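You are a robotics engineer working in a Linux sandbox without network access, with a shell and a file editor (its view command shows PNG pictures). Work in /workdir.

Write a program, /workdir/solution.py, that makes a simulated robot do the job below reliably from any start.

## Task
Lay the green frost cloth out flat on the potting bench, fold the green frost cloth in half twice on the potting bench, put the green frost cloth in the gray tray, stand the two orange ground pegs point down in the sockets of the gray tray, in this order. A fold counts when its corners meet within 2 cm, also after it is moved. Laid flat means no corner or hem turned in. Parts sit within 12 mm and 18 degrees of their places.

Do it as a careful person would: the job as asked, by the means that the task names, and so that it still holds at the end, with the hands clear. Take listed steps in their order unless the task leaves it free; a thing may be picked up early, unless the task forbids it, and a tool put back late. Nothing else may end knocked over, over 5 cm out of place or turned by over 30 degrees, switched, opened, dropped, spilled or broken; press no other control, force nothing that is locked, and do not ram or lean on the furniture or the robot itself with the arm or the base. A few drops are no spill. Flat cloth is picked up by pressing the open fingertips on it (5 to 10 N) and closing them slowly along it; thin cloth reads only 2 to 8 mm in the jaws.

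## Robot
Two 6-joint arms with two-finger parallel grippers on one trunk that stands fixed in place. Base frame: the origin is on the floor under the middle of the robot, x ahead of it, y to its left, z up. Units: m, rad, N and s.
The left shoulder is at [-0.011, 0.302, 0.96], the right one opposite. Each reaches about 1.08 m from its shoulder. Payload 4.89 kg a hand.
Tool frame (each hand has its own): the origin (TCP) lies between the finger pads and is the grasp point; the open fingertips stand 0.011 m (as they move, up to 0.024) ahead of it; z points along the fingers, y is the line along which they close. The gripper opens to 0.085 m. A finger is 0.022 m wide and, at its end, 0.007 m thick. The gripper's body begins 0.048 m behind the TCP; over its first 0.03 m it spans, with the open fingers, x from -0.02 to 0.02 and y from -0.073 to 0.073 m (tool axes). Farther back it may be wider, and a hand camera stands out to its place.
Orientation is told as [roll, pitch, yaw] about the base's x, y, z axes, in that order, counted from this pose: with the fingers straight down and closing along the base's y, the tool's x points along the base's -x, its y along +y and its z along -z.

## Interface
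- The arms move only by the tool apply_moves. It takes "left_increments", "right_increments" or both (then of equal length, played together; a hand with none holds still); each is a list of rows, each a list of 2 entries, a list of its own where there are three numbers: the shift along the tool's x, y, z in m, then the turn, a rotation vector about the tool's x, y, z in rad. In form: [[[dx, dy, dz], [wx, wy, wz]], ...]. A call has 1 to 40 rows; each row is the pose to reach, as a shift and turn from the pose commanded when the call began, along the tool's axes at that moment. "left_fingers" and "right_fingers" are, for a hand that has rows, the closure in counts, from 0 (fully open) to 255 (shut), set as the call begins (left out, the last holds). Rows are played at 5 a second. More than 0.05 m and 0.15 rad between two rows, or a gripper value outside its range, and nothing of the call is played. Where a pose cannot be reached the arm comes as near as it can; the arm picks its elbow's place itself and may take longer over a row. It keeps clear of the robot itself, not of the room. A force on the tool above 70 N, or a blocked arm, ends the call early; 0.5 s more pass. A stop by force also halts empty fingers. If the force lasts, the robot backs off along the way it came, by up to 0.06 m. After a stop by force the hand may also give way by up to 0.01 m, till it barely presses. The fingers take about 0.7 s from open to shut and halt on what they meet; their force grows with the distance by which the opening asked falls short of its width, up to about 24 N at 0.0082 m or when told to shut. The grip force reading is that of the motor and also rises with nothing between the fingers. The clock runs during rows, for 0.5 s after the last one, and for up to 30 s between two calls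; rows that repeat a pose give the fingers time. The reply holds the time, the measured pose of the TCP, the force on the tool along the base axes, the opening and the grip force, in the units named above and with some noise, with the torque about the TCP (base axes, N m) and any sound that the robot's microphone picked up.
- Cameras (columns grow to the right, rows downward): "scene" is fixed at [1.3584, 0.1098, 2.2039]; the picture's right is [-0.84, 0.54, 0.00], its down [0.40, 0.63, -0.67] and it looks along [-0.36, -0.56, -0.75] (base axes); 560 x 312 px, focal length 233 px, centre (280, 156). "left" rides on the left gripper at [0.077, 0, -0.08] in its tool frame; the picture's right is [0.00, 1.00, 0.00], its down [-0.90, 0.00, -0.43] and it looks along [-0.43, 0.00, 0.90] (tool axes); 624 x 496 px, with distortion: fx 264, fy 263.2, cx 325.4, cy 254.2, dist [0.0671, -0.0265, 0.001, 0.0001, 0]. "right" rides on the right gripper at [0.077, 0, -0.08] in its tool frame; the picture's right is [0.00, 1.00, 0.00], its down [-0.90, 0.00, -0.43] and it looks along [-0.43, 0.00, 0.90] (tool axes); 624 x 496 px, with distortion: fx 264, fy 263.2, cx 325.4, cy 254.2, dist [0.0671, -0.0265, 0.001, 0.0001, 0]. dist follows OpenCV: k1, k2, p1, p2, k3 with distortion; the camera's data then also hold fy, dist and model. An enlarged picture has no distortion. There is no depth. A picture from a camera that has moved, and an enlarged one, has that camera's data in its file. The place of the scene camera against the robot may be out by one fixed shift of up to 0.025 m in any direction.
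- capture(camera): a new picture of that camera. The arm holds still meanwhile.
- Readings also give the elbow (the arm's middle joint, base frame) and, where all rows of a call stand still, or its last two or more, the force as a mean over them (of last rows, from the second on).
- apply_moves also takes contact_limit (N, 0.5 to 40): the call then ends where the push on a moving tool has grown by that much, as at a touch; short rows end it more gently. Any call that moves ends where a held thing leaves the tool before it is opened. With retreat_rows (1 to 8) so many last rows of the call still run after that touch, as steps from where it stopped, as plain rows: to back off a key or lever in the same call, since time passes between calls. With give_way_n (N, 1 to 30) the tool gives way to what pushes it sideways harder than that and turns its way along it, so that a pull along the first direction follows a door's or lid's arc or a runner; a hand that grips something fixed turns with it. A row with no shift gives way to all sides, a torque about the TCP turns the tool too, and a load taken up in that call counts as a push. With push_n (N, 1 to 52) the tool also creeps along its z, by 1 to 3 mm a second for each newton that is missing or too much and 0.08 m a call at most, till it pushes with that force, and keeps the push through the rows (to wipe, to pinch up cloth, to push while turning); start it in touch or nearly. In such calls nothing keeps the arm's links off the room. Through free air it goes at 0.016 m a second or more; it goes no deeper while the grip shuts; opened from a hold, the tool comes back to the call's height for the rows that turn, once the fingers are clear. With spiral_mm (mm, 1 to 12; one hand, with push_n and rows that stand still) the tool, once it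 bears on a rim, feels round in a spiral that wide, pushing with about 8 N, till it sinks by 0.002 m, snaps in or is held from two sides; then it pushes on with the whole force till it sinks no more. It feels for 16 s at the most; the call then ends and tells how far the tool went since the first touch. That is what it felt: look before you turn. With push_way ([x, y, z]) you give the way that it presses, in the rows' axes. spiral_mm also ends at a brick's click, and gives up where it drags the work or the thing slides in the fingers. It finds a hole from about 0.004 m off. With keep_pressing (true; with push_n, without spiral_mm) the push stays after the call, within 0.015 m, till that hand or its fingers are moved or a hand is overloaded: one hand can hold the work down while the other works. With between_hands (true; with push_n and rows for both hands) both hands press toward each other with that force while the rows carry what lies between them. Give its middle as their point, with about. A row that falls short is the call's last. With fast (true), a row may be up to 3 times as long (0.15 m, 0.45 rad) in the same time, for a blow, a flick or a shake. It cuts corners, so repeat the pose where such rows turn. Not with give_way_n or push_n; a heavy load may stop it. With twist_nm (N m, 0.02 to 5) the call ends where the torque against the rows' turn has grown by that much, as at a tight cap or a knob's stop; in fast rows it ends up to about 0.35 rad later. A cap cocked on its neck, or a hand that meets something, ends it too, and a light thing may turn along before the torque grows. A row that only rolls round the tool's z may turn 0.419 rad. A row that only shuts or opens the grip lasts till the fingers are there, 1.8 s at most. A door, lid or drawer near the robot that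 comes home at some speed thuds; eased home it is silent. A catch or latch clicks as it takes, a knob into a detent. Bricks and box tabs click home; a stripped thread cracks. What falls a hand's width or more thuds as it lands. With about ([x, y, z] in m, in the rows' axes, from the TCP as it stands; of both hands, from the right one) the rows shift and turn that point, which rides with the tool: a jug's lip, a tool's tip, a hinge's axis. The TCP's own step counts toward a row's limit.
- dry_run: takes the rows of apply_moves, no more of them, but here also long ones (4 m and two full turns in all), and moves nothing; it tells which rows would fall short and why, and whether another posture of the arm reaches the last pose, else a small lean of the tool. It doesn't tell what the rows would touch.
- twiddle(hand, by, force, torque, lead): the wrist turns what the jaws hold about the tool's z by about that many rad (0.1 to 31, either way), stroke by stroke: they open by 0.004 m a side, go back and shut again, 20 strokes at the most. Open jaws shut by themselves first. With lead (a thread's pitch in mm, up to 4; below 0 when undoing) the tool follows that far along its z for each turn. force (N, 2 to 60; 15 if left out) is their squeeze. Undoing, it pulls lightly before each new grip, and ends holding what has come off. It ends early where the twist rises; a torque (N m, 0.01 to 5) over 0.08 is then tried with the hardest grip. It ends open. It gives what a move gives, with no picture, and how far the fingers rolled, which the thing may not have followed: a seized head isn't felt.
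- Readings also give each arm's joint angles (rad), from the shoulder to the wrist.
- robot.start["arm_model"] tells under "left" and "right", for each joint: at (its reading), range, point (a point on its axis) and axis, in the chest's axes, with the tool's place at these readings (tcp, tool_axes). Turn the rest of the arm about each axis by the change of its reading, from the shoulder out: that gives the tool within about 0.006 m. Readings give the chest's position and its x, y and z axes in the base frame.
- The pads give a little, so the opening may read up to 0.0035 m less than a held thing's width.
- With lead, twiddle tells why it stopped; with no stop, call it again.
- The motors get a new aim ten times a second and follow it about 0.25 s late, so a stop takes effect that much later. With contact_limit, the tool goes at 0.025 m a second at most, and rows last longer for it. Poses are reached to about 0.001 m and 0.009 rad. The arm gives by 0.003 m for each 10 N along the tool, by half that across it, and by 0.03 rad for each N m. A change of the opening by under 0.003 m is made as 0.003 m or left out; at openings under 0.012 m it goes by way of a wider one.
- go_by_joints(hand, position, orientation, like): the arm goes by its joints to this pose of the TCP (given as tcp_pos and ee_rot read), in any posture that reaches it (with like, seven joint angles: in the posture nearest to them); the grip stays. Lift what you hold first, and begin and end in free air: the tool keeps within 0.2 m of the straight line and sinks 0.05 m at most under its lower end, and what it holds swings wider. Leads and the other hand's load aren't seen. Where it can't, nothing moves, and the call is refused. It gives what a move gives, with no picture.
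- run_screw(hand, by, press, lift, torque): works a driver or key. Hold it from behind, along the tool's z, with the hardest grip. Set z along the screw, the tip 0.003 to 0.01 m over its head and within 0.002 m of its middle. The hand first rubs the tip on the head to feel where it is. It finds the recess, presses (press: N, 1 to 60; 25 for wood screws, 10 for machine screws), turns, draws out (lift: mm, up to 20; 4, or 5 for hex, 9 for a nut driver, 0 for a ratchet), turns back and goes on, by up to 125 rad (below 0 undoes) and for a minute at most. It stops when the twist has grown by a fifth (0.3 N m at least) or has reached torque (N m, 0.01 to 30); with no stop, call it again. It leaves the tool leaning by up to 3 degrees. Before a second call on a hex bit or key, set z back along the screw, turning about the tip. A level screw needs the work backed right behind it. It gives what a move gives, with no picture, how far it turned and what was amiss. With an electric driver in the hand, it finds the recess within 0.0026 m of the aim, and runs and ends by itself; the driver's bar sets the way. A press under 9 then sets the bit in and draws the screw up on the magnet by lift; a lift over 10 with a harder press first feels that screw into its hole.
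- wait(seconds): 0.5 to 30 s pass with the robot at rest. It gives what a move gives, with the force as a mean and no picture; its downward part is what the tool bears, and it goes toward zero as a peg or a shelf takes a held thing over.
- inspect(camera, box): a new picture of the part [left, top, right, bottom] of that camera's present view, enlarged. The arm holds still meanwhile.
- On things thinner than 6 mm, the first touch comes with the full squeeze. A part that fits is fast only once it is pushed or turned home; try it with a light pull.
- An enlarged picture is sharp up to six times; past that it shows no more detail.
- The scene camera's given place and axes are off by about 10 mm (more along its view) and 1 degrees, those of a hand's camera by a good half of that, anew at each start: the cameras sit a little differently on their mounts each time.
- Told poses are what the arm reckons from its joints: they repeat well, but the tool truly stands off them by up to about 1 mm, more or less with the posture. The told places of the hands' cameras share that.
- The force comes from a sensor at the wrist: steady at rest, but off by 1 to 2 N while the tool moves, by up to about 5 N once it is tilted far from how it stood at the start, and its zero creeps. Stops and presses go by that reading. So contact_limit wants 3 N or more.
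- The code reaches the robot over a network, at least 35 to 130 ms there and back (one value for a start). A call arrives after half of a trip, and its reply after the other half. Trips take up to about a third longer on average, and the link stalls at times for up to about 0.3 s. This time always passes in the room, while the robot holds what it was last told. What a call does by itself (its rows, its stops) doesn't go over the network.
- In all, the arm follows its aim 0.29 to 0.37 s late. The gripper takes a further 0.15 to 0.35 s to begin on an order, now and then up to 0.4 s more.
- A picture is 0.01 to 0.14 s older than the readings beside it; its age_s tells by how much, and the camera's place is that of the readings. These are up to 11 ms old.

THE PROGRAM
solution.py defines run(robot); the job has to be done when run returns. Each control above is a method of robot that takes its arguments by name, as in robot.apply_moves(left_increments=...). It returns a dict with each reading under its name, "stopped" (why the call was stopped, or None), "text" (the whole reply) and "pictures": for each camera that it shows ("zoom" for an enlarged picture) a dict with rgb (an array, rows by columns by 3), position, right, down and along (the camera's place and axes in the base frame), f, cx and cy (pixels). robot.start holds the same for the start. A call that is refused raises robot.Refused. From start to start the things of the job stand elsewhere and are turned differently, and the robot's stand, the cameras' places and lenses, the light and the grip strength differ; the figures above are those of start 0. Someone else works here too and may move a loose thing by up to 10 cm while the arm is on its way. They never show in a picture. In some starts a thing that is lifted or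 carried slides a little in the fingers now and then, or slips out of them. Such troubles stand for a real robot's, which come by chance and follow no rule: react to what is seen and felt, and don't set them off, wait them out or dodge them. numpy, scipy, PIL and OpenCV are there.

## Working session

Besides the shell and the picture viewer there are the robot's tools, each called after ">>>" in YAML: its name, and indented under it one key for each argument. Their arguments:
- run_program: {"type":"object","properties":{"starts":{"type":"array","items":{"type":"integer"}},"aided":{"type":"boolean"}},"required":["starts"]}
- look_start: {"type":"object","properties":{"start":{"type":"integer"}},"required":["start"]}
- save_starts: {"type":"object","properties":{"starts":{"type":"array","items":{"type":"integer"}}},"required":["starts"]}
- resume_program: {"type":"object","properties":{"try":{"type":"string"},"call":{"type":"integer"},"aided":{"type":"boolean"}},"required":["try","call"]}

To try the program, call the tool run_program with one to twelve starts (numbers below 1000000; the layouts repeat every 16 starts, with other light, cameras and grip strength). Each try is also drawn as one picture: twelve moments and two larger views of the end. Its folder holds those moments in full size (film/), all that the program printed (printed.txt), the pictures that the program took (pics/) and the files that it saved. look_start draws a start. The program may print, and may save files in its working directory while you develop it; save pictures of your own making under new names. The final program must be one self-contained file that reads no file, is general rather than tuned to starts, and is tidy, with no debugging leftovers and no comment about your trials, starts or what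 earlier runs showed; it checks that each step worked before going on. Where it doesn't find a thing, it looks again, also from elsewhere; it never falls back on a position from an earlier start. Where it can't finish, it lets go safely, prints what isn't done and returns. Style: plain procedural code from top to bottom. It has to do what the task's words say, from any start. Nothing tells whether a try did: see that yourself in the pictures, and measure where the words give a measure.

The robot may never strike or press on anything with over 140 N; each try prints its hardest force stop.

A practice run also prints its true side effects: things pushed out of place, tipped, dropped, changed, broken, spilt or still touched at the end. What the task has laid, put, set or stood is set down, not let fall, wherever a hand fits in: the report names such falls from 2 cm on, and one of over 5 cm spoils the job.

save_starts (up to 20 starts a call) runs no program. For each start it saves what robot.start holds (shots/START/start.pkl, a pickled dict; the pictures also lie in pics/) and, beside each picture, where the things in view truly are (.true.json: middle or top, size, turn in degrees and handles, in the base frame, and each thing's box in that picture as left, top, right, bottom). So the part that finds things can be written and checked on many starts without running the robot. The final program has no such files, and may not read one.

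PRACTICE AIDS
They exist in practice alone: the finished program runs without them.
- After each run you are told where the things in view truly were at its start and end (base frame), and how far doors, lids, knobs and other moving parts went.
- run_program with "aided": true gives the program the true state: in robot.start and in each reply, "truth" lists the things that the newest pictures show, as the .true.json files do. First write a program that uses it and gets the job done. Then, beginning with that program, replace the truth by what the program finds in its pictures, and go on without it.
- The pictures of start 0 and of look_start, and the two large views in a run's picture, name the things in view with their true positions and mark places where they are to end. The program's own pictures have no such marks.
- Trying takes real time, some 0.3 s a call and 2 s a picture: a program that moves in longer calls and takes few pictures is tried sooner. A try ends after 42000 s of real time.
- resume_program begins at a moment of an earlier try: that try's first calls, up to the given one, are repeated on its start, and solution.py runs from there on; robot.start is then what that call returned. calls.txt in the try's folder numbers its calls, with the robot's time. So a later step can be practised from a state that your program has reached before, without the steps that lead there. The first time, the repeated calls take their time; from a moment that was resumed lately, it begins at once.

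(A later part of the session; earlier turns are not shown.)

```bash
cd /workdir && wc -l dev/core.py dev/dbg.py dev/x1.py && ls runs | tail -20
```

```text
  473 dev/core.py
   54 dev/dbg.py
   24 dev/x1.py
  551 total
006_start7
006_start8
007_start7
008_start7
009_start7
010_start0
010_start1
010_start10
010_start11
010_start12
010_start13
010_start14
010_start2
010_start3
010_start5
010_start6
010_start9
011_start7
012_start7
013_start7
```

```bash
cd /workdir && cat dev/core.py
```

```text
from types import SimpleNamespace

import cv2
import numpy as np
from scipy.ndimage import gaussian_filter1d, maximum_filter1d
from scipy.optimize import least_squares
from scipy.spatial.transform import Rotation

HANDS = ("left", "right")
DOWN = np.diag([-1.0, 1.0, -1.0])
SHORT, LONG = 0.35, 0.45
EDGE = -0.264
TIP = 0.024
RIM = 0.063
SOCKET = (-0.157, 0.06)
FINGERS_ROW = 318
S = SimpleNamespace()


class Unfinished(Exception):
    """A step could not be done."""


# ---------------------------------------------------------------- geometry

def unit(v):
    return np.asarray(v, float) / np.linalg.norm(v)


def heading(v):
    return np.arctan2(v[1], v[0])


def along(angle):
    return np.array([np.cos(angle), np.sin(angle)])


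def wrap(angle):
    return (angle + np.pi) % (2 * np.pi) - np.pi


def cross(a, b):
    return a[..., 0] * b[..., 1] - a[..., 1] * b[..., 0]


def to_bench(point):
    return S.axes.T @ (np.asarray(point) - S.origin)


def set_frame(origin, yaw):
    """Work in the frame with this origin and yaw from now on."""
    S.origin, S.axes = np.array(origin, float), Rotation.from_euler("z", yaw).as_matrix()
    S.shoulder = {h: to_bench(np.add(S.robot.start["chest position"], S.robot.start["arm_model"][h]["point"][0]))
                  for h in HANDS}
    S.aim = {}
    for hand in HANDS:
        place, axes = tool(hand)
        S.aim[hand] = np.array([*place, heading(axes[:, 1]) - np.pi / 2, 0.0, 0.0])
        S.aim[hand][3] = wrap(S.aim[hand][3])


def tool(hand):
    axes = Rotation.from_euler("xyz", S.now[hand + "_ee_rot"]).as_matrix() @ DOWN
    return to_bench(S.now[hand + "_tcp_pos"]), S.axes.T @ axes


def attitude(yaw=0.0, tilt=0.0, roll=0.0):
    return Rotation.from_euler("xyz", [roll, -tilt, yaw]).as_matrix() @ DOWN


def arm_span(hand, place, axes):
    """How far upper arm and forearm must stretch for a tool pose, and the arm's bearing."""
    wrist = place - 0.242 * axes[:, 2] - S.shoulder[hand]
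    offset = -0.134 if hand == "left" else 0.134
    bearing = heading(wrist) - np.arcsin(np.clip(offset / np.hypot(*wrist[:2]), -1, 1))
    side = np.array([*along(bearing + np.pi / 2), 0])
    return np.linalg.norm(wrist - offset * side - 0.1 * unit(np.cross(axes[:, 2], side))), bearing


def bearing_to(hand, spot):
    return arm_span(hand, np.array([*spot[:2], 0.0]), DOWN)[1]


def reaching(hand, pose):
    """The tool's axes for a pose, leaning outward as far as the arm's length demands."""
    side = np.array([*along(bearing_to(hand, pose) + np.pi / 2), 0])
    best = None
    for lean in np.arange(0, 1.6, 0.02):
        axes = Rotation.from_rotvec(-lean * side).as_matrix() @ attitude(*pose[3:])
        span = arm_span(hand, pose[:3], axes)[0]
        if best is None or span < best[0]:
            best = span, axes
        if span < 0.805:
            break
    return best[1]


# ------------------------------------------------------------------ motion

def act(name, **args):
    reply = getattr(S.robot, name)(**args)
    if "left_tcp_pos" in reply:
        S.now = reply
    return reply


def move(step=0.045, fingers=None, settle=0, options=None, **ways):
    """Lead hands through poses (x, y, z, yaw, tilt, roll); what is None or left out stays. True if undisturbed."""
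    rows = {h: [tool(h)] for h in ways}
    for leg in zip(*ways.values()):
        ends = {h: np.array([old if new is None else new for old, new in zip(S.aim[h], [*pose] + [None] * 6)])
                for h, pose in zip(ways, leg)}
        count = max(max(np.linalg.norm((ends[h] - S.aim[h])[:3]) / step, np.linalg.norm((ends[h] - S.aim[h])[3:]) / 0.13)
                    for h in ways)
        for share in np.linspace(0, 1, int(count) + 2)[1:]:
            poses = {h: S.aim[h] + share * (ends[h] - S.aim[h]) for h in ways}
            gaps = {h: (poses[h][:3] - rows[h][-1][0],
                        Rotation.from_matrix(rows[h][-1][1].T @ reaching(h, poses[h])).as_rotvec()) for h in ways}
            parts = 1 + int(max(max(np.linalg.norm(shift) / 0.048, np.linalg.norm(turn) / 0.14)
                                for shift, turn in gaps.values()))
            for hand, (shift, turn) in gaps.items():
                for _ in range(parts):
                    place, axes = rows[hand][-1]
                    rows[hand].append((place + shift / parts, axes @ Rotation.from_rotvec(turn / parts).as_matrix()))
        S.aim.update(ends)
    rows = {h: way + way[-1:] * settle for h, way in rows.items()}
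    for first in range(0, len(next(iter(rows.values()))) - 1, 39):
        args = dict(options or {})
        for hand, way in rows.items():
            place, axes = tool(hand)
            args[hand + "_increments"] = [[(axes.T @ (p - place)).tolist(),
                                           Rotation.from_matrix(axes.T @ a).as_rotvec().tolist()]
                                          for p, a in way[first + 1:first + 40]]
            if fingers is not None:
                args[hand + "_fingers"] = fingers
        stopped = act("apply_moves", **args)["stopped"]
        astray = max(np.linalg.norm(tool(h)[0] - way[:first + 40][-1][0]) for h, way in rows.items())
        if stopped or astray > 0.012:
            for hand in ways:
                place, axes = tool(hand)
                S.aim[hand][:3] = place
                S.aim[hand][3] += wrap(heading(axes[:, 1]) - np.pi / 2 - S.aim[hand][3])
            return False
    return True


def grip(hands, fingers, rows=2, **options):
    args = {}
    for hand in hands:
        args[hand + "_increments"] = [[[0, 0, 0], [0, 0, 0]]] * rows
        args[hand + "_fingers"] = fingers
    act("apply_moves", **args, **options)


def counts(opening):
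    return int(round(255 * (1 - opening / 0.0853)))


# ------------------------------------------------------------------ seeing

def camera(picture, fix):
    """Place and axes of the camera in the working frame, with its mount's error taken out."""
    axes = S.axes.T @ np.array([picture["right"], picture["down"], picture["along"]]).T
    return to_bench(picture["position"]) + axes @ fix[:3], axes @ Rotation.from_rotvec(fix[3:]).as_matrix()


def project(picture, fix, points):
    place, axes = camera(picture, fix)
    seen = (points - place) @ axes
    x, y = (np.clip(seen[..., i] / np.maximum(seen[..., 2], 1e-3), -1.5, 1.5) for i in (0, 1))
    k1, k2, p1, p2, k3 = picture.get("dist", np.zeros(5))
    r = x * x + y * y
    radial = 1 + k1 * r + k2 * r ** 2 + k3 * r ** 3
    x, y = x * radial + 2 * p1 * x * y + p2 * (r + 2 * x * x), y * radial + p1 * (r + 2 * y * y) + 2 * p2 * x * y
    return np.stack([picture["cx"] + picture["f"] * x, picture["cy"] + picture.get("fy", picture["f"]) * y], -1)


def top_view(picture, fix, middle, half, height, cell):
    """The picture drawn onto a level square (columns along x, rows along y), and which cells it shows."""
    ticks = np.arange(-half, half, cell)
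    x, y = np.meshgrid(middle[0] + ticks, middle[1] + ticks)
    pixels = project(picture, fix, np.dstack([x, y, np.full_like(x, height)])).astype(np.float32)
    rgb = cv2.remap(np.ascontiguousarray(picture["rgb"]), pixels, None, cv2.INTER_CUBIC)
    shown = (pixels > 1).all(-1) & (pixels < np.array(picture["rgb"].shape[1::-1]) - 2).all(-1)
    return SimpleNamespace(rgb=rgb, shown=shown, pixels=pixels, corner=np.array(middle[:2]) - half, cell=cell, x=x, y=y)


def logs_of(view):
    return np.log(cv2.GaussianBlur(view.rgb.astype(np.float32), (0, 0), 1.0) + 6).transpose(2, 0, 1)


def green_of(view):
    """Cells that are greener than the bench round them, in light or shade."""
    red, green, blue = logs_of(view)
    tint = green - (red + blue) / 2
    ground = np.median(np.append(tint[view.shown & (tint < 0.12)], 0.02))
    mask = ((tint > ground + 0.075) & (green > red - 0.05) & view.shown).astype(np.uint8)
    return cv2.morphologyEx(cv2.medianBlur(mask, 3), cv2.MORPH_CLOSE, np.ones((3, 3)))


def outline_of(view, mask):
    """The largest patch's border, counterclockwise, a point every millimetre; None without one."""
    borders = cv2.findContours(mask, cv2.RETR_EXTERNAL, cv2.CHAIN_APPROX_NONE)[0]
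    border = max(borders, key=cv2.contourArea, default=None)
    if border is None or cv2.contourArea(border) * view.cell ** 2 < 0.0004:
        return None
    line = gaussian_filter1d(border[:, 0] * view.cell + view.corner, 1.0, axis=0, mode="wrap")
    line = line if cross(line, np.roll(line, -1, 0)).sum() > 0 else line[::-1]
    length = np.concatenate([[0], np.cumsum(np.linalg.norm(np.diff(line, axis=0), axis=1))])
    return np.stack([np.interp(np.arange(0, length[-1], 0.001), length, line[:, i]) for i in (0, 1)], 1)


def straight_run(line):
    """How many millimetres of a line run straight from its start."""
    for length in range(10, min(len(line) // 2, 600), 5):
        if np.abs(cross(line[:length] - line[0], unit(line[length] - line[0]))).max() > 0.0012 + 0.000025 * length:
            break
    return length


def corners_of(line):
    """The outline's points that may be corners of the cloth, with their inward direction and a merit."""
    back, ahead = line - np.roll(line, 16, 0), np.roll(line, -16, 0) - line
    turn = np.arctan2(cross(back, ahead), (back * ahead).sum(1))
    found = []
    for index in np.flatnonzero((turn > 0.9) & (turn == maximum_filter1d(turn, 25, mode="wrap"))):
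        onward = np.roll(line, -index, 0)
        sides = onward[4:], onward[::-1][3:]
        a, b = (unit(side[12:20].mean(0) - side[:8].mean(0)) for side in sides)
        angle = np.arctan2(cross(a, b), a @ b)
        if not 0.3 < angle < 2.4:
            continue
        tip = sides[0][:20].mean(0) + a * cross(sides[1][:20].mean(0) - sides[0][:20].mean(0), b) / cross(a, b)
        blunt = np.linalg.norm(line - tip, axis=1).min() * np.tan(angle / 2)
        runs = [straight_run(side) / 1000 for side in sides]
        merit = -abs(angle - 1.55) / 0.25 - max(0, blunt - 0.0012) / 0.001 + np.log(min(*runs, 0.08) / 0.02)
        found.append(SimpleNamespace(place=tip if blunt < 0.003 and angle > 1.1 else line[index], inward=unit(a + b),
                                     index=index, angle=angle, blunt=blunt, runs=runs, merit=merit))
    return found


def pegs_in(view):
    """The orange pegs lying in a view: the middle of each and the way its point shows."""
    red, green, blue = logs_of(view)
    found = []
    for level in (0.45, 0.52, 0.6, 0.7, 0.85):
        labels = cv2.connectedComponents(((red - blue > level) & (red - green > level / 4) & view.shown).astype(np.uint8))[1]
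        for label in np.flatnonzero(np.abs(np.bincount(labels.ravel()) * view.cell ** 2 - 0.0018) < 0.0009):
            cells = np.stack([view.x[labels == label], view.y[labels == label]], 1)
            middle = cells.mean(0)
            way = np.linalg.svd(cells - middle, full_matrices=False)[2][0]
            run, side = (cells - middle) @ way, cross(way, cells - middle)
            place = middle + way * (run.max() + run.min()) / 2
            if (0.088 < np.ptp(run) < 0.115 and 0.02 < np.ptp(side) < 0.042
                    and all(np.linalg.norm(place - peg.place) > 0.02 for peg in found)):
                found.append(SimpleNamespace(place=place, way=way * np.sign(run.max() + run.min())))
    return found


def tray_in(view):
    """The tray's middle, yaw and sockets in a view drawn at the height of its rim; None if it does not show."""
    shade = np.log(cv2.cvtColor(view.rgb, cv2.COLOR_RGB2GRAY).astype(np.float32) + 10)
    shade = cv2.GaussianBlur(shade, (0, 0), 0.0006 / view.cell)

    def at(points):
        cells = ((points - view.corner) / view.cell).astype(np.float32)
        return cv2.remap(shade, cells, None, cv2.INTER_LINEAR, borderMode=cv2.BORDER_REPLICATE)

    grid = np.dstack([view.x, view.y])
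    rings = sum(np.tanh((at(grid + 0.012 * way) - at(grid + 0.0085 * way)) / 0.2)
                for way in along(np.arange(16) * np.pi / 8).T) / 16 * view.shown
    rings = cv2.GaussianBlur(rings.astype(np.float32), (0, 0), 0.0007 / view.cell)
    peaks = (rings == cv2.dilate(rings, np.ones((15, 15)))) & (rings > 0.35)
    order = np.argsort(-rings[peaks])[:25]
    best = (0.9, None)
    for left, left_merit in zip(grid[peaks][order], rings[peaks][order]):
        for right, right_merit in zip(grid[peaks][order], rings[peaks][order]):
            if abs(np.linalg.norm(left - right) - 2 * SOCKET[1]) < 0.006:
                across = unit(left - right)
                ahead = np.array([across[1], -across[0]])
                middle = (left + right) / 2 - SOCKET[0] * ahead
                walls = middle + np.array([np.outer(np.linspace(-0.13, 0.0, 30), ahead) + side * 0.122 * across
                                           for side in (1, -1)])
                rim = np.tanh(np.ptp([at(walls + shift * across) for shift in np.linspace(-0.004, 0.004, 7)], axis=0) / 0.3)
                merit = min(left_merit, right_merit) + rim.mean(1).min()
                if merit > best[0]:
                    best = merit, SimpleNamespace(middle=middle, yaw=heading(ahead), sockets=[left, right], merit=merit)
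    return best[1]


def landmarks(picture):
    """Distinct spots on the bench in a picture: their rays in the camera's axes, looks and bearings."""
    place, axes = camera(picture, np.zeros(6))
    view = top_view(picture, np.zeros(6), place, 1.3 * place[2], 0.0, place[2] / 300)
    usable = (cv2.erode(view.shown.astype(np.uint8), np.ones((9, 9))) > 0) & (view.pixels[..., 1] < FINGERS_ROW)
    usable &= (view.x > EDGE) & (view.x < 0.2) & (view.y > -0.75)
    keys, looks = cv2.SIFT_create(2000, contrastThreshold=0.006).detectAndCompute(
        cv2.cvtColor(view.rgb, cv2.COLOR_RGB2GRAY), usable.astype(np.uint8))
    spots = np.array([[*((np.array(k.pt) - 0.25) * view.cell + view.corner), 0] for k in keys]).reshape(-1, 3)
    return SimpleNamespace(spots=spots, rays=(spots - place) @ axes, looks=looks, angles=np.radians([k.angle for k in keys]))


def mount_error(pictures):
    """The camera's shift and turn on its mount that make the pictures agree, and how many spots bear it out."""
    marks, pairs = [landmarks(p) for p in pictures], []
    for i, a in enumerate(marks):
        for j, b in enumerate(marks[:i]):
            if min(len(a.spots), len(b.spots)) > 1:
                same = np.array([(m.queryIdx, m.trainIdx) for m, n in cv2.BFMatcher().knnMatch(a.looks, b.looks, k=2)
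                                 if m.distance < 0.8 * n.distance], int).reshape(-1, 2).T
                same = same[:, (np.linalg.norm(a.spots[same[0]] - b.spots[same[1]], axis=1) < 0.04)
                            & (np.cos(a.angles[same[0]] - b.angles[same[1]]) > 0.9)]
                pairs.append(((i, a.rays[same[0]]), (j, b.rays[same[1]])))

    def misses(fix):
        cameras, gaps = [camera(p, fix) for p in pictures], [0.05 * fix]
        for pair in pairs:
            ends = []
            for index, rays in pair:
                place, rays = cameras[index][0], rays @ cameras[index][1].T
                ends.append(place[:2] - rays[:, :2] * place[2] / rays[:, 2:])
            gaps.append((ends[0] - ends[1]).ravel())
        return np.concatenate(gaps)

    fix = np.zeros(6)
    for scale in (0.01, 0.003, 0.001, 0.0005):
        fix = least_squares(misses, fix, loss="cauchy", f_scale=scale, x_scale=0.01).x
    return fix, (np.abs(misses(fix)[6:]).reshape(-1, 2).max(1) < 0.001).sum()


def snap(hand):
    return act("capture", camera=hand)["pictures"][hand]


def zoom(hand, middle, half, height=0.002, cell=0.001):
    """A sharp top view of a square on the bench, from where the hand stands."""
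    lens = dict(S.lens[hand])
    place, axes = tool(hand)
    lens.update(position=S.origin + S.axes @ (place + axes @ S.mount[hand][0]),
                **dict(zip(("right", "down", "along"), (S.axes @ axes @ S.mount[hand][1]).T)))
    pixels = project(lens, S.fix[hand], np.array([[middle[0] + a, middle[1] + b, height]
                                                  for a in (-half, 0, half) for b in (-half, 0, half)]))
    low, high = np.maximum(pixels.min(0), 0), np.minimum(pixels.max(0), [lens["rgb"].shape[1], FINGERS_ROW])
    picture = act("inspect", camera=hand, box=[int(v) for v in (*low, *high)])["pictures"]["zoom"]
    return top_view(picture, S.fix[hand], middle, half, height, cell)


def eye_pose(hand, eye, *angles):
    """The pose that puts the hand's camera at a place."""
    return (*(np.array(eye) - attitude(*angles) @ S.mount[hand][0]), *angles, *[0] * (3 - len(angles)))


# ------------------------------------------------------------------ survey

def wake(robot):
    S.robot, S.now = robot, robot.start
    set_frame((0, 0, 0.8), 0.0)
    S.lens = {h: robot.start["pictures"][h] for h in HANDS}
    S.fix = {h: np.zeros(6) for h in HANDS}
    S.mount = {}
    for hand in HANDS:
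        (place, axes), (eye, eye_axes) = tool(hand), camera(S.lens[hand], S.fix[hand])
        S.mount[hand] = axes.T @ (eye - place), axes.T @ eye_axes


def find_kit():
    """Take the bench's frame roughly from the two pegs, seen from high above."""
    for ahead, aside, yaw in ((0.5, 0.0, 0.0), (0.6, 0.15, 0.3), (0.42, -0.15, -0.3), (0.65, -0.1, 0.0)):
        move(left=[(ahead, aside + 0.25, 0.47, yaw)], right=[(ahead, aside - 0.3, 0.47, yaw)], fingers=0, settle=1)
        for hand in HANDS:
            pegs = pegs_in(top_view(snap(hand), S.fix[hand], (0.6, 0.0), 0.8, 0.022, 0.002))
            for a in pegs:
                for b in pegs:
                    gap = b.place - a.place
                    if 0.1 < np.linalg.norm(gap) < 0.18 and a.way @ b.way < -0.9 and cross(a.place, gap) > 0:
                        yaw = heading(gap) - np.pi / 2
                        set_frame((*((a.place + b.place) / 2 + 0.227 * along(yaw)), S.origin[2]), yaw)
                        return
    raise Unfinished("the pegs and the tray were not found")


def survey():
    """Measure the bench's height, the cameras' mounts and the tray, whose middle becomes the frame's origin."""
    find_kit()
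    move(left=[(-0.21, 0.2, 0.3, 0.0), (None, None, 0.055)], right=[(-0.05, -0.45, 0.4, 0.0), ()], fingers=255)
    if move(left=[(None, None, -0.02)], step=0.01, options={"contact_limit": 4}):
        raise Unfinished("the bench was not felt")
    S.origin[2] += tool("left")[0][2] - TIP
    S.aim["left"][2] = TIP
    move(left=[(None, None, 0.25)])
    eyes = {"left": (-0.2, 0.06, 0.32), "right": (-0.1, -0.45, 0.32)}
    pictures = {h: [] for h in HANDS}
    for angles in ((1.0, -0.2, 0.0), (0.0, -0.2, 0.4), (0.0, -0.2, -0.4), (-0.9, -0.2, 0.0), (0.0, 0.1, 0.0)):
        move(**{h: [eye_pose(h, eyes[h], *angles)] for h in HANDS}, fingers=0, settle=2)
        for hand in HANDS:
            pictures[hand].append(snap(hand))
    for hand in HANDS:
        S.fix[hand], support = mount_error(pictures[hand])
        note('fix', hand, (S.fix[hand] * 1000).round(1), support)
    tray = find_tray()
    set_frame(S.origin + S.axes @ [*tray.middle, 0], heading(S.axes[:, 0]) + tray.yaw)


def find_tray():
    for x, y, z, yaw in ((-0.2, 0.0, 0.32, 0.0), (-0.17, 0.06, 0.36, 0.4), (-0.25, -0.05, 0.42, -0.3)):
        move(left=[eye_pose("left", (x, y, z), yaw, 0.0)], fingers=0, settle=1)
        tray = tray_in(zoom("left", (-0.1, 0.0), 0.2, RIM, 0.0007))
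        if tray:
            return tray
    raise Unfinished("the tray was not found")


# ------------------------------------------------------------------- cloth

def overview():
    """The cloth's outline, seen by the right hand from above the free part of the bench."""
    eye = np.array([max(-0.2, S.shoulder["right"][0] + 0.45), -0.45, 0.5])
    move(right=[(None, None, max(S.aim["right"][2], 0.15)),
                eye_pose("right", eye, 0.0, np.arctan2(-0.06 - eye[0], eye[2]) - 0.22)], fingers=0, settle=1)
    view = zoom("right", (-0.04, -0.47), 0.36)
    line = outline_of(view, green_of(view))
    shown('over', view, line)
    return line


def pinch_attitude(hand, spot, closing, yaw_near=None):
    """Yaw and tilt, with level fingertips, that reach a spot and close as nearly as may be along a direction."""
    bearing, options = bearing_to(hand, spot), []
    for half_turn in (0, np.pi):
        for skew in np.arange(-0.8, 0.81, 0.1):
            yaw = bearing + wrap(heading(closing) - np.pi / 2 + half_turn + skew - bearing)
            for tilt in np.arange(-0.8, 0.56, 0.1):
                cost = 2 * abs(skew) + abs(tilt) + 0.15 * abs(yaw - (bearing if yaw_near is None else yaw_near))
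                options.append((cost, yaw, tilt))
    for _, yaw, tilt in sorted(options):
        if abs(yaw - bearing) < 2.8 and arm_span(hand, np.array([*spot, 0.04]), attitude(yaw, tilt))[0] < 0.808:
            return yaw, tilt
    return None


def tips_at(spot, height, yaw, tilt, roll=0.0):
    """The pose that has the shut fingertips at a height over a spot."""
    return (*(np.array([*spot, height]) - TIP * attitude(yaw, tilt, roll)[:, 2]), yaw, tilt, roll)


def holds(hand):
    return S.now[hand + "_opening"] > 0.0007


def pinch(hand, spot, yaw, tilt, opening, roll=0.0, force=8, stages=1):
    """Press the open fingertips on the cloth and close them along it."""
    move(**{hand: [tips_at(spot, 0.018, yaw, tilt, roll)]}, fingers=counts(opening), settle=3)
    free = S.now[hand + "_force"][2]
    move(**{hand: [tips_at(spot, -0.015, yaw, tilt, roll)]}, step=0.01, options={"contact_limit": 4})
    z0 = tool(hand)[0][2]; fs = [S.now[hand + "_force"][2] - free]
    for _ in range(3):
        missing = force - fs[-1]
        if abs(missing) < 0.3 * force:
            break
        nudge(hand, -np.clip(missing * 0.0003, -0.003, 0.004))
        fs.append(S.now[hand + "_force"][2] - free)
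    z1 = tool(hand)[0][2]
    for gap in np.linspace(opening, 0, stages + 1)[1:]:
        grip([hand], counts(gap), rows=3 if gap == 0 else 1)
        fs.append(S.now[hand + "_force"][2] - free)
    note('   z %.4f %.4f' % (z0, z1), np.round(fs, 0))
    S.aim[hand][:3] = tool(hand)[0]
    return holds(hand)


def nudge(hand, rise):
    shift = (tool(hand)[1].T @ [0, 0, rise]).tolist()
    act("apply_moves", **{hand + "_increments": [[shift, [0, 0, 0]]] * 3})
```

```bash
cd /workdir && cat dev/dbg.py dev/x1.py dev/mk.sh dev/show.py
```

```text
# ---- development hooks
import os, re, time, pickle
T0 = time.time(); D = SimpleNamespace(k=0, truth=None)
N = int((re.findall(r'start(\d+)', os.getcwd()) or ['7'])[-1])
np.set_printoptions(suppress=True, linewidth=200)
def note(*a):
    with open('log.txt', 'a') as f: print('%5.0f' % S.now['time'], *a, file=f)
_act = act
def act(name, **args):
    r = _act(name, **args)
    for x in r.get('truth') or []:
        if x['name'] == 'green frost cloth': D.truth = x
    if r.get('stopped') and 'as much as was asked' not in r['stopped']: note('  STOP', r['stopped'][:110])
    D.text = r.get('text', '')
    return r
_move = move
def move(*a, **k):
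    ok = _move(*a, **k)
    if not ok and not S.now['stopped']: note('  SHORT', {h: (tool(h)[0].round(2), np.array(k[h][-1])) for h in HANDS if h in k}, [l for l in D.text.split('\n') if 'row' in l or 'reach' in l][:2])
    return ok
def ks():
    return np.array([to_bench(p) for p in D.truth['own_corners']])
def truth(tag=''):
    if D.truth: note(tag, 'open', D.truth['lies_open'], str((ks()*1000).round().astype(int).tolist()).replace(' ', ''))
def keep(tag, rgb):
    D.k += 1; cv2.imwrite('%02d_%s.jpg' % (D.k, tag), rgb[..., ::-1], [cv2.IMWRITE_JPEG_QUALITY, 90])
def shown(tag, view, line=None, marks=()):
    im = view.rgb.copy(); c = lambda p: tuple(((np.array(p[:2])-view.corner)/view.cell).round().astype(int))
    if D.truth:
        for i, q in enumerate(ks()): cv2.circle(im, c(q), 7, (255, 255, 0), 2)
    for q in marks: cv2.drawMarker(im, c(q), (255, 0, 0), cv2.MARKER_CROSS, 16, 2)
    if tag.startswith('over'): im = im[40:-40, 20:-110]; truth(tag)
    keep(tag, im.transpose(1, 0, 2)[::-1, ::-1].copy())
def scene(tag, z=0.15, half=0.42):
    c = S.robot.start['pictures'].get('scene') or S.robot.capture(camera='scene')['pictures']['scene']
    d = S.origin + S.axes @ [-0.08, -0.42, z] - c['position']; Dz = d @ c['along']
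    u = c['cx'] + c['f']*(d @ c['right'])/Dz; v = c['cy'] + c['f']*(d @ c['down'])/Dz; s = c['f']*half/Dz
    keep(tag, act('inspect', camera='scene', box=[int(max(0, u-1.1*s)), int(max(0, v-s)), int(min(560, u+1.1*s)), int(min(312, v+s))])['pictures']['zoom']['rgb']); truth(tag)
def boot(robot, fresh=False):
    """survey once per start number, cached for resumed runs"""
    f = '/workdir/dev/cal/%d.pkl' % N
    if os.path.exists(f) and not fresh:
        c = pickle.load(open(f, 'rb')); S.robot = robot; S.now = robot.start if 'left_tcp_pos' in robot.start else robot.wait(seconds=0.5)
        S.lens, S.fix, S.mount = c['lens'], c['fix'], c['mount']; set_frame(c['origin'], c['yaw'])
    else:
        if 'left' not in robot.start.get('pictures', {}):
            robot.start['pictures'] = {h: robot.capture(camera=h)['pictures'][h] for h in HANDS + ('scene',)}
        wake(robot); survey(); cache()
def cache():
    note('frame', S.origin.round(4), np.degrees(heading(S.axes[:, 0])).round(2))
    os.makedirs('/workdir/dev/cal', exist_ok=True)
    pickle.dump(dict(lens=S.lens, fix=S.fix, mount=S.mount, origin=S.origin, yaw=heading(S.axes[:, 0])), open('/workdir/dev/cal/%d.pkl' % N, 'wb'))
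def run(robot):
    boot(robot)
    move(left=[(-0.2, 0.15, 0.3, 0, 0, 0)])
    line = overview()
    def corner(i, pose=None):
        k = ks()[i]
        v = zoom('right', k[:2], 0.06, cell=0.0005); l = outline_of(v, green_of(v))
        c = min(corners_of(l), key=lambda c: np.linalg.norm(c.place-k[:2]))
        return c, v, (c.place-ks()[i][:2])
    i = 0; d = unit([0.48, 0.87])
    for inset, opening, roll, force, stages in ((0.022, 0.031, 0, 8, 1), (0.022, 0.031, 0, 8, 4), (0.022, 0.031, 0, 20, 1), (0.03, 0.045, 0, 10, 1), (0.014, 0.036, 0.05, 8, 1), (0.014, 0.036, 0.05, 15, 1), (0.012, 0.036, 0.15, 8, 1), (0.016, 0.045, 0.3, 8, 1), (0.010, 0.028, 0.06, 8, 1)):
        k = ks()[i][:2]; yaw, tilt = pinch_attitude('right', k, d)
        move(right=[tips_at(k, 0.09, yaw, tilt)], fingers=0, settle=1)
        c, v, e = corner(i); d = c.inward; yaw, tilt = pinch_attitude('right', c.place, d)
        shown('pre', v, marks=[c.place])
        sign = np.sign(along(yaw+np.pi/2) @ d)
        g = c.place + inset*d
        ok = pinch('right', g, yaw, tilt, opening, roll*sign, force, stages)
        o1 = S.now['right_opening']; f = S.now['right_force']
        move(right=[tips_at(g+0.015*d, 0.04, yaw, tilt)], settle=1)
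        keep('up', act('inspect', camera='right', box=[255, 265, 395, 376])['pictures']['zoom']['rgb'])
        note((inset, opening, roll, force, stages), 'err', (e*1000).round(1), 'ang %.2f' % c.angle, 'open', o1, S.now['right_opening'], 'Fz', f[2], 'tip', ((ks()[i]-tool('right')[0])*1000).round())
        move(right=[tips_at(g-0.008*d, 0.008, yaw, tilt)]); grip(['right'], counts(0.03))
        move(right=[(None, None, 0.1)]); act('inspect', camera='right', box=[200, 150, 450, 318])
#!/bin/sh
cd /workdir; cat dev/core.py dev/dbg.py $(for x in "$@"; do echo dev/$x.py; done) > solution.py; python3 -m py_compile solution.py
import sys, glob, os, re
sys.path.insert(0,'/workdir/dev')
from montage import montage
# show.py RUN pattern cols scale [starts]
run, pat, cols, sc = sys.argv[1], sys.argv[2], int(sys.argv[3]), float(sys.argv[4])
ds = sorted(glob.glob('/workdir/runs/%s_start*' % run), key=lambda d:int(re.search(r'start(\d+)',d).group(1)))
if len(sys.argv) > 5: ds = [d for d in ds if re.search(r'start(\d+)',d).group(1) in sys.argv[5].split(',')]
fs = [f for d in ds for f in sorted(glob.glob(d+'/*.jpg')) if re.search(pat, os.path.basename(f))]
montage(fs, cols, '/workdir/dev/m.png', sc, [f.split('_start')[1][:-4] for f in fs]); print(len(fs))
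```

```bash
cd /workdir && cat runs/013_start7/log.txt; cat runs/012_start7/log.txt | tail -30; sed -n 1,60p runs/013_start7/calls.txt | cut -c1-220
```

```text
   96 over open 0.68 [[-224,-573,1],[-237,-223,13],[111,-355,2],[217,-455,9]]
  108   STOP stopped in row 1 (right hand): the force on the tool passed its limit at 80 N (the readings are from after the
  108    z 0.0252 0.0249 [2. 4. 8. 0.]
  109 (0.022, 0.031, 0, 8, 1) err [-0.2 -1.4] ang 1.35 open 0.0009 0.0009 Fz 1.5 tip [-25. -29. -62.]
  126   STOP stopped in row 1 (right hand): the force on the tool passed its limit at 98 N (the readings are from after the
  128    z 0.0251 0.0250 [2. 5. 4. 2. 2. 4. 1. 0.]
  129 (0.022, 0.031, 0, 8, 4) err [-0.3  0. ] ang 1.71 open 0.0 0.0 Fz 1.0 tip [-23. -36. -63.]
  143   STOP stopped in row 1 (right hand): the force on the tool passed its limit at 122 N (the readings are from after th
  143    z 0.0251 0.0247 [ 1. 10. 18.  2.]
  145 (0.022, 0.031, 0, 20, 1) err [-0.3 -0.3] ang 1.71 open 0.0009 0.0009 Fz 2.4 tip [-25. -38. -62.]
  159   STOP stopped in row 1 (right hand): the force on the tool passed its limit at 101 N (the readings are from after th
  159    z 0.0233 0.0230 [ 2.  8. -0.]
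  160 (0.03, 0.045, 0, 10, 1) err [-1.  -0.4] ang 1.69 open 0.0024 0.0024 Fz 0.9 tip [-13.  -2. -41.]
  175   STOP stopped in row 3 (right hand): the force on the tool passed its limit at 82 N (the readings are from after the
  175    z 0.0239 0.0237 [1. 6. 8. 1.]
  176 (0.014, 0.036, 0.05, 8, 1) err [ 0.6 -0.6] ang 1.75 open 0.0015 0.0015 Fz 2.0 tip [ -1.   0. -22.]
  189   STOP stopped in row 3 (right hand): the force on the tool passed its limit at 96 N (the readings are from after the
  189    z 0.0241 0.0237 [ 2. 11.  3.]
  190 (0.014, 0.036, 0.05, 15, 1) err [ 7.5 -3. ] ang 1.97 open 0.002 0.002 Fz 3.3 tip [-6.  2. -1.]
  203    z 0.0260 0.0255 [0. 5. 8. 2.]
  205 (0.012, 0.036, 0.15, 8, 1) err [ 5.2 -1.2] ang 1.69 open 0.0015 0.0015 Fz 2.3 tip [ -3.   1. -16.]
  217    z 0.0289 0.0284 [1. 6. 2.]
  219 (0.016, 0.045, 0.3, 8, 1) err [ 6.4 -4.7] ang 1.98 open 0.002 0.002 Fz 1.6 tip [-5.  1. -5.]
  232   STOP stopped in row 3 (right hand): the force on the tool passed its limit at 80 N (the readings are from after the
  232    z 0.0246 0.0245 [1. 6. 0.]
  233 (0.01, 0.028, 0.06, 8, 1) err [ 3.2 -1.7] ang 1.90 open 0.0009 0.0009 Fz 0.6 tip [ -4.   2. -23.]
  234   STOP stopped in row 1 (right hand): the held thing left the tool; the commanded pose is now the measured one
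  117 fix left [ 0.8 -6.5 -7.2  1.4 -1.7 -0.6] 391
  117 fix right [-3.3 -2.1 -9.3  1.5 -7.3 -3. ] 1573
  120 frame [0.711  0.2004 0.8001] 0.06
  124 over open 0.68 [[-224,-573,1],[-237,-223,13],[111,-355,2],[217,-455,9]]
  138 (0.022, 0.031, 0) err [ 0.2 -1.2] ang 1.36 open 0.0 0.0 Fz 1.2 tip [-25. -27. -62.]
  151 (0.018, 0.021, 0) err [-1.1 -0.7] ang 1.69 open 0.0 0.0 Fz 18.5 tip [-21. -33. -61.]
  164 (0.014, 0.016, 0) err [ 0.9 -0.6] ang 1.79 open 0.0 0.0 Fz 1.3 tip [-16. -28. -61.]
  177 (0.012, 0.03, 0.06) err [-0.4 -0.6] ang 1.71 open 0.0015 0.0015 Fz -8.1 tip [ -0.  -0. -22.]
  190 (0.012, 0.03, 0.15) err [ 3.4 -4. ] ang 1.75 open 0.0015 0.0015 Fz 11.8 tip [ -3.   1. -12.]
  204 (0.004, 0.04, 0.08) err [ 5.2 -4.5] ang 1.86 open 0.0 0.0 Fz 1.9 tip [-17. -19. -60.]
  216   STOP stopped in row 4 (right hand): the force on the tool passed its limit at 78 N (the readings are from after the
  217 (0.012, 0.014, 0) err [ 0.4 -1.8] ang 1.68 open 0.0 0.0 Fz 2.4 tip [-16. -22. -62.]
  231 (0.028, 0.04, 0) err [ 0.  -0.9] ang 1.72 open 0.0 0.0 Fz 1.7 tip [-24. -44. -60.]
  245 (0.018, 0.021, 0) err [ 0.2 -0.5] ang 1.55 open 0.0 0.0 Fz 0.8 tip [-17. -32. -60.]
1 2.1 s apply_moves
2 3.8 s apply_moves
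3 3.9 s inspect
4 6.6 s apply_moves
5 8.1 s apply_moves
6 10.8 s apply_moves
7 16.1 s apply_moves
8 21.8 s apply_moves
9 23.5 s apply_moves
10 24.8 s apply_moves
11 27.1 s apply_moves
12 27.2 s inspect
13 30.3 s apply_moves
14 31.8 s apply_moves
15 34.5 s apply_moves
16 38.0 s apply_moves
17 39.6 s apply_moves
18 41.9 s apply_moves
19 44.4 s apply_moves
20 47.5 s apply_moves
21 49.4 s apply_moves
22 49.5 s inspect
23 53.7 s apply_moves
24 55.4 s apply_moves
25 56.7 s apply_moves
26 59.6 s apply_moves
27 60.5 s apply_moves
28 60.6 s inspect
29 64.4 s apply_moves
30 65.9 s apply_moves
31 68.2 s apply_moves
32 71.7 s apply_moves
33 74.1 s apply_moves
34 74.2 s capture
35 74.2 s inspect
36 77.3 s apply_moves
37 77.4 s inspect
38 83.3 s apply_moves
39 83.4 s inspect
40 86.2 s apply_moves
41 87.5 s apply_moves
42 90.8 s apply_moves
43 93.2 s apply_moves
44 94.3 s apply_moves
45 95.6 s apply_moves
46 95.7 s inspect
47 98.3 s apply_moves
48 98.4 s inspect
49 100.1 s apply_moves
50 101.9 s apply_moves
51 103.2 s apply_moves
52 104.5 s apply_moves
53 107.9 s apply_moves
54 109.0 s apply_moves
55 109.1 s inspect
56 110.0 s apply_moves
57 111.5 s apply_moves
58 112.6 s apply_moves
59 112.7 s inspect
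60 114.5 s apply_moves
```

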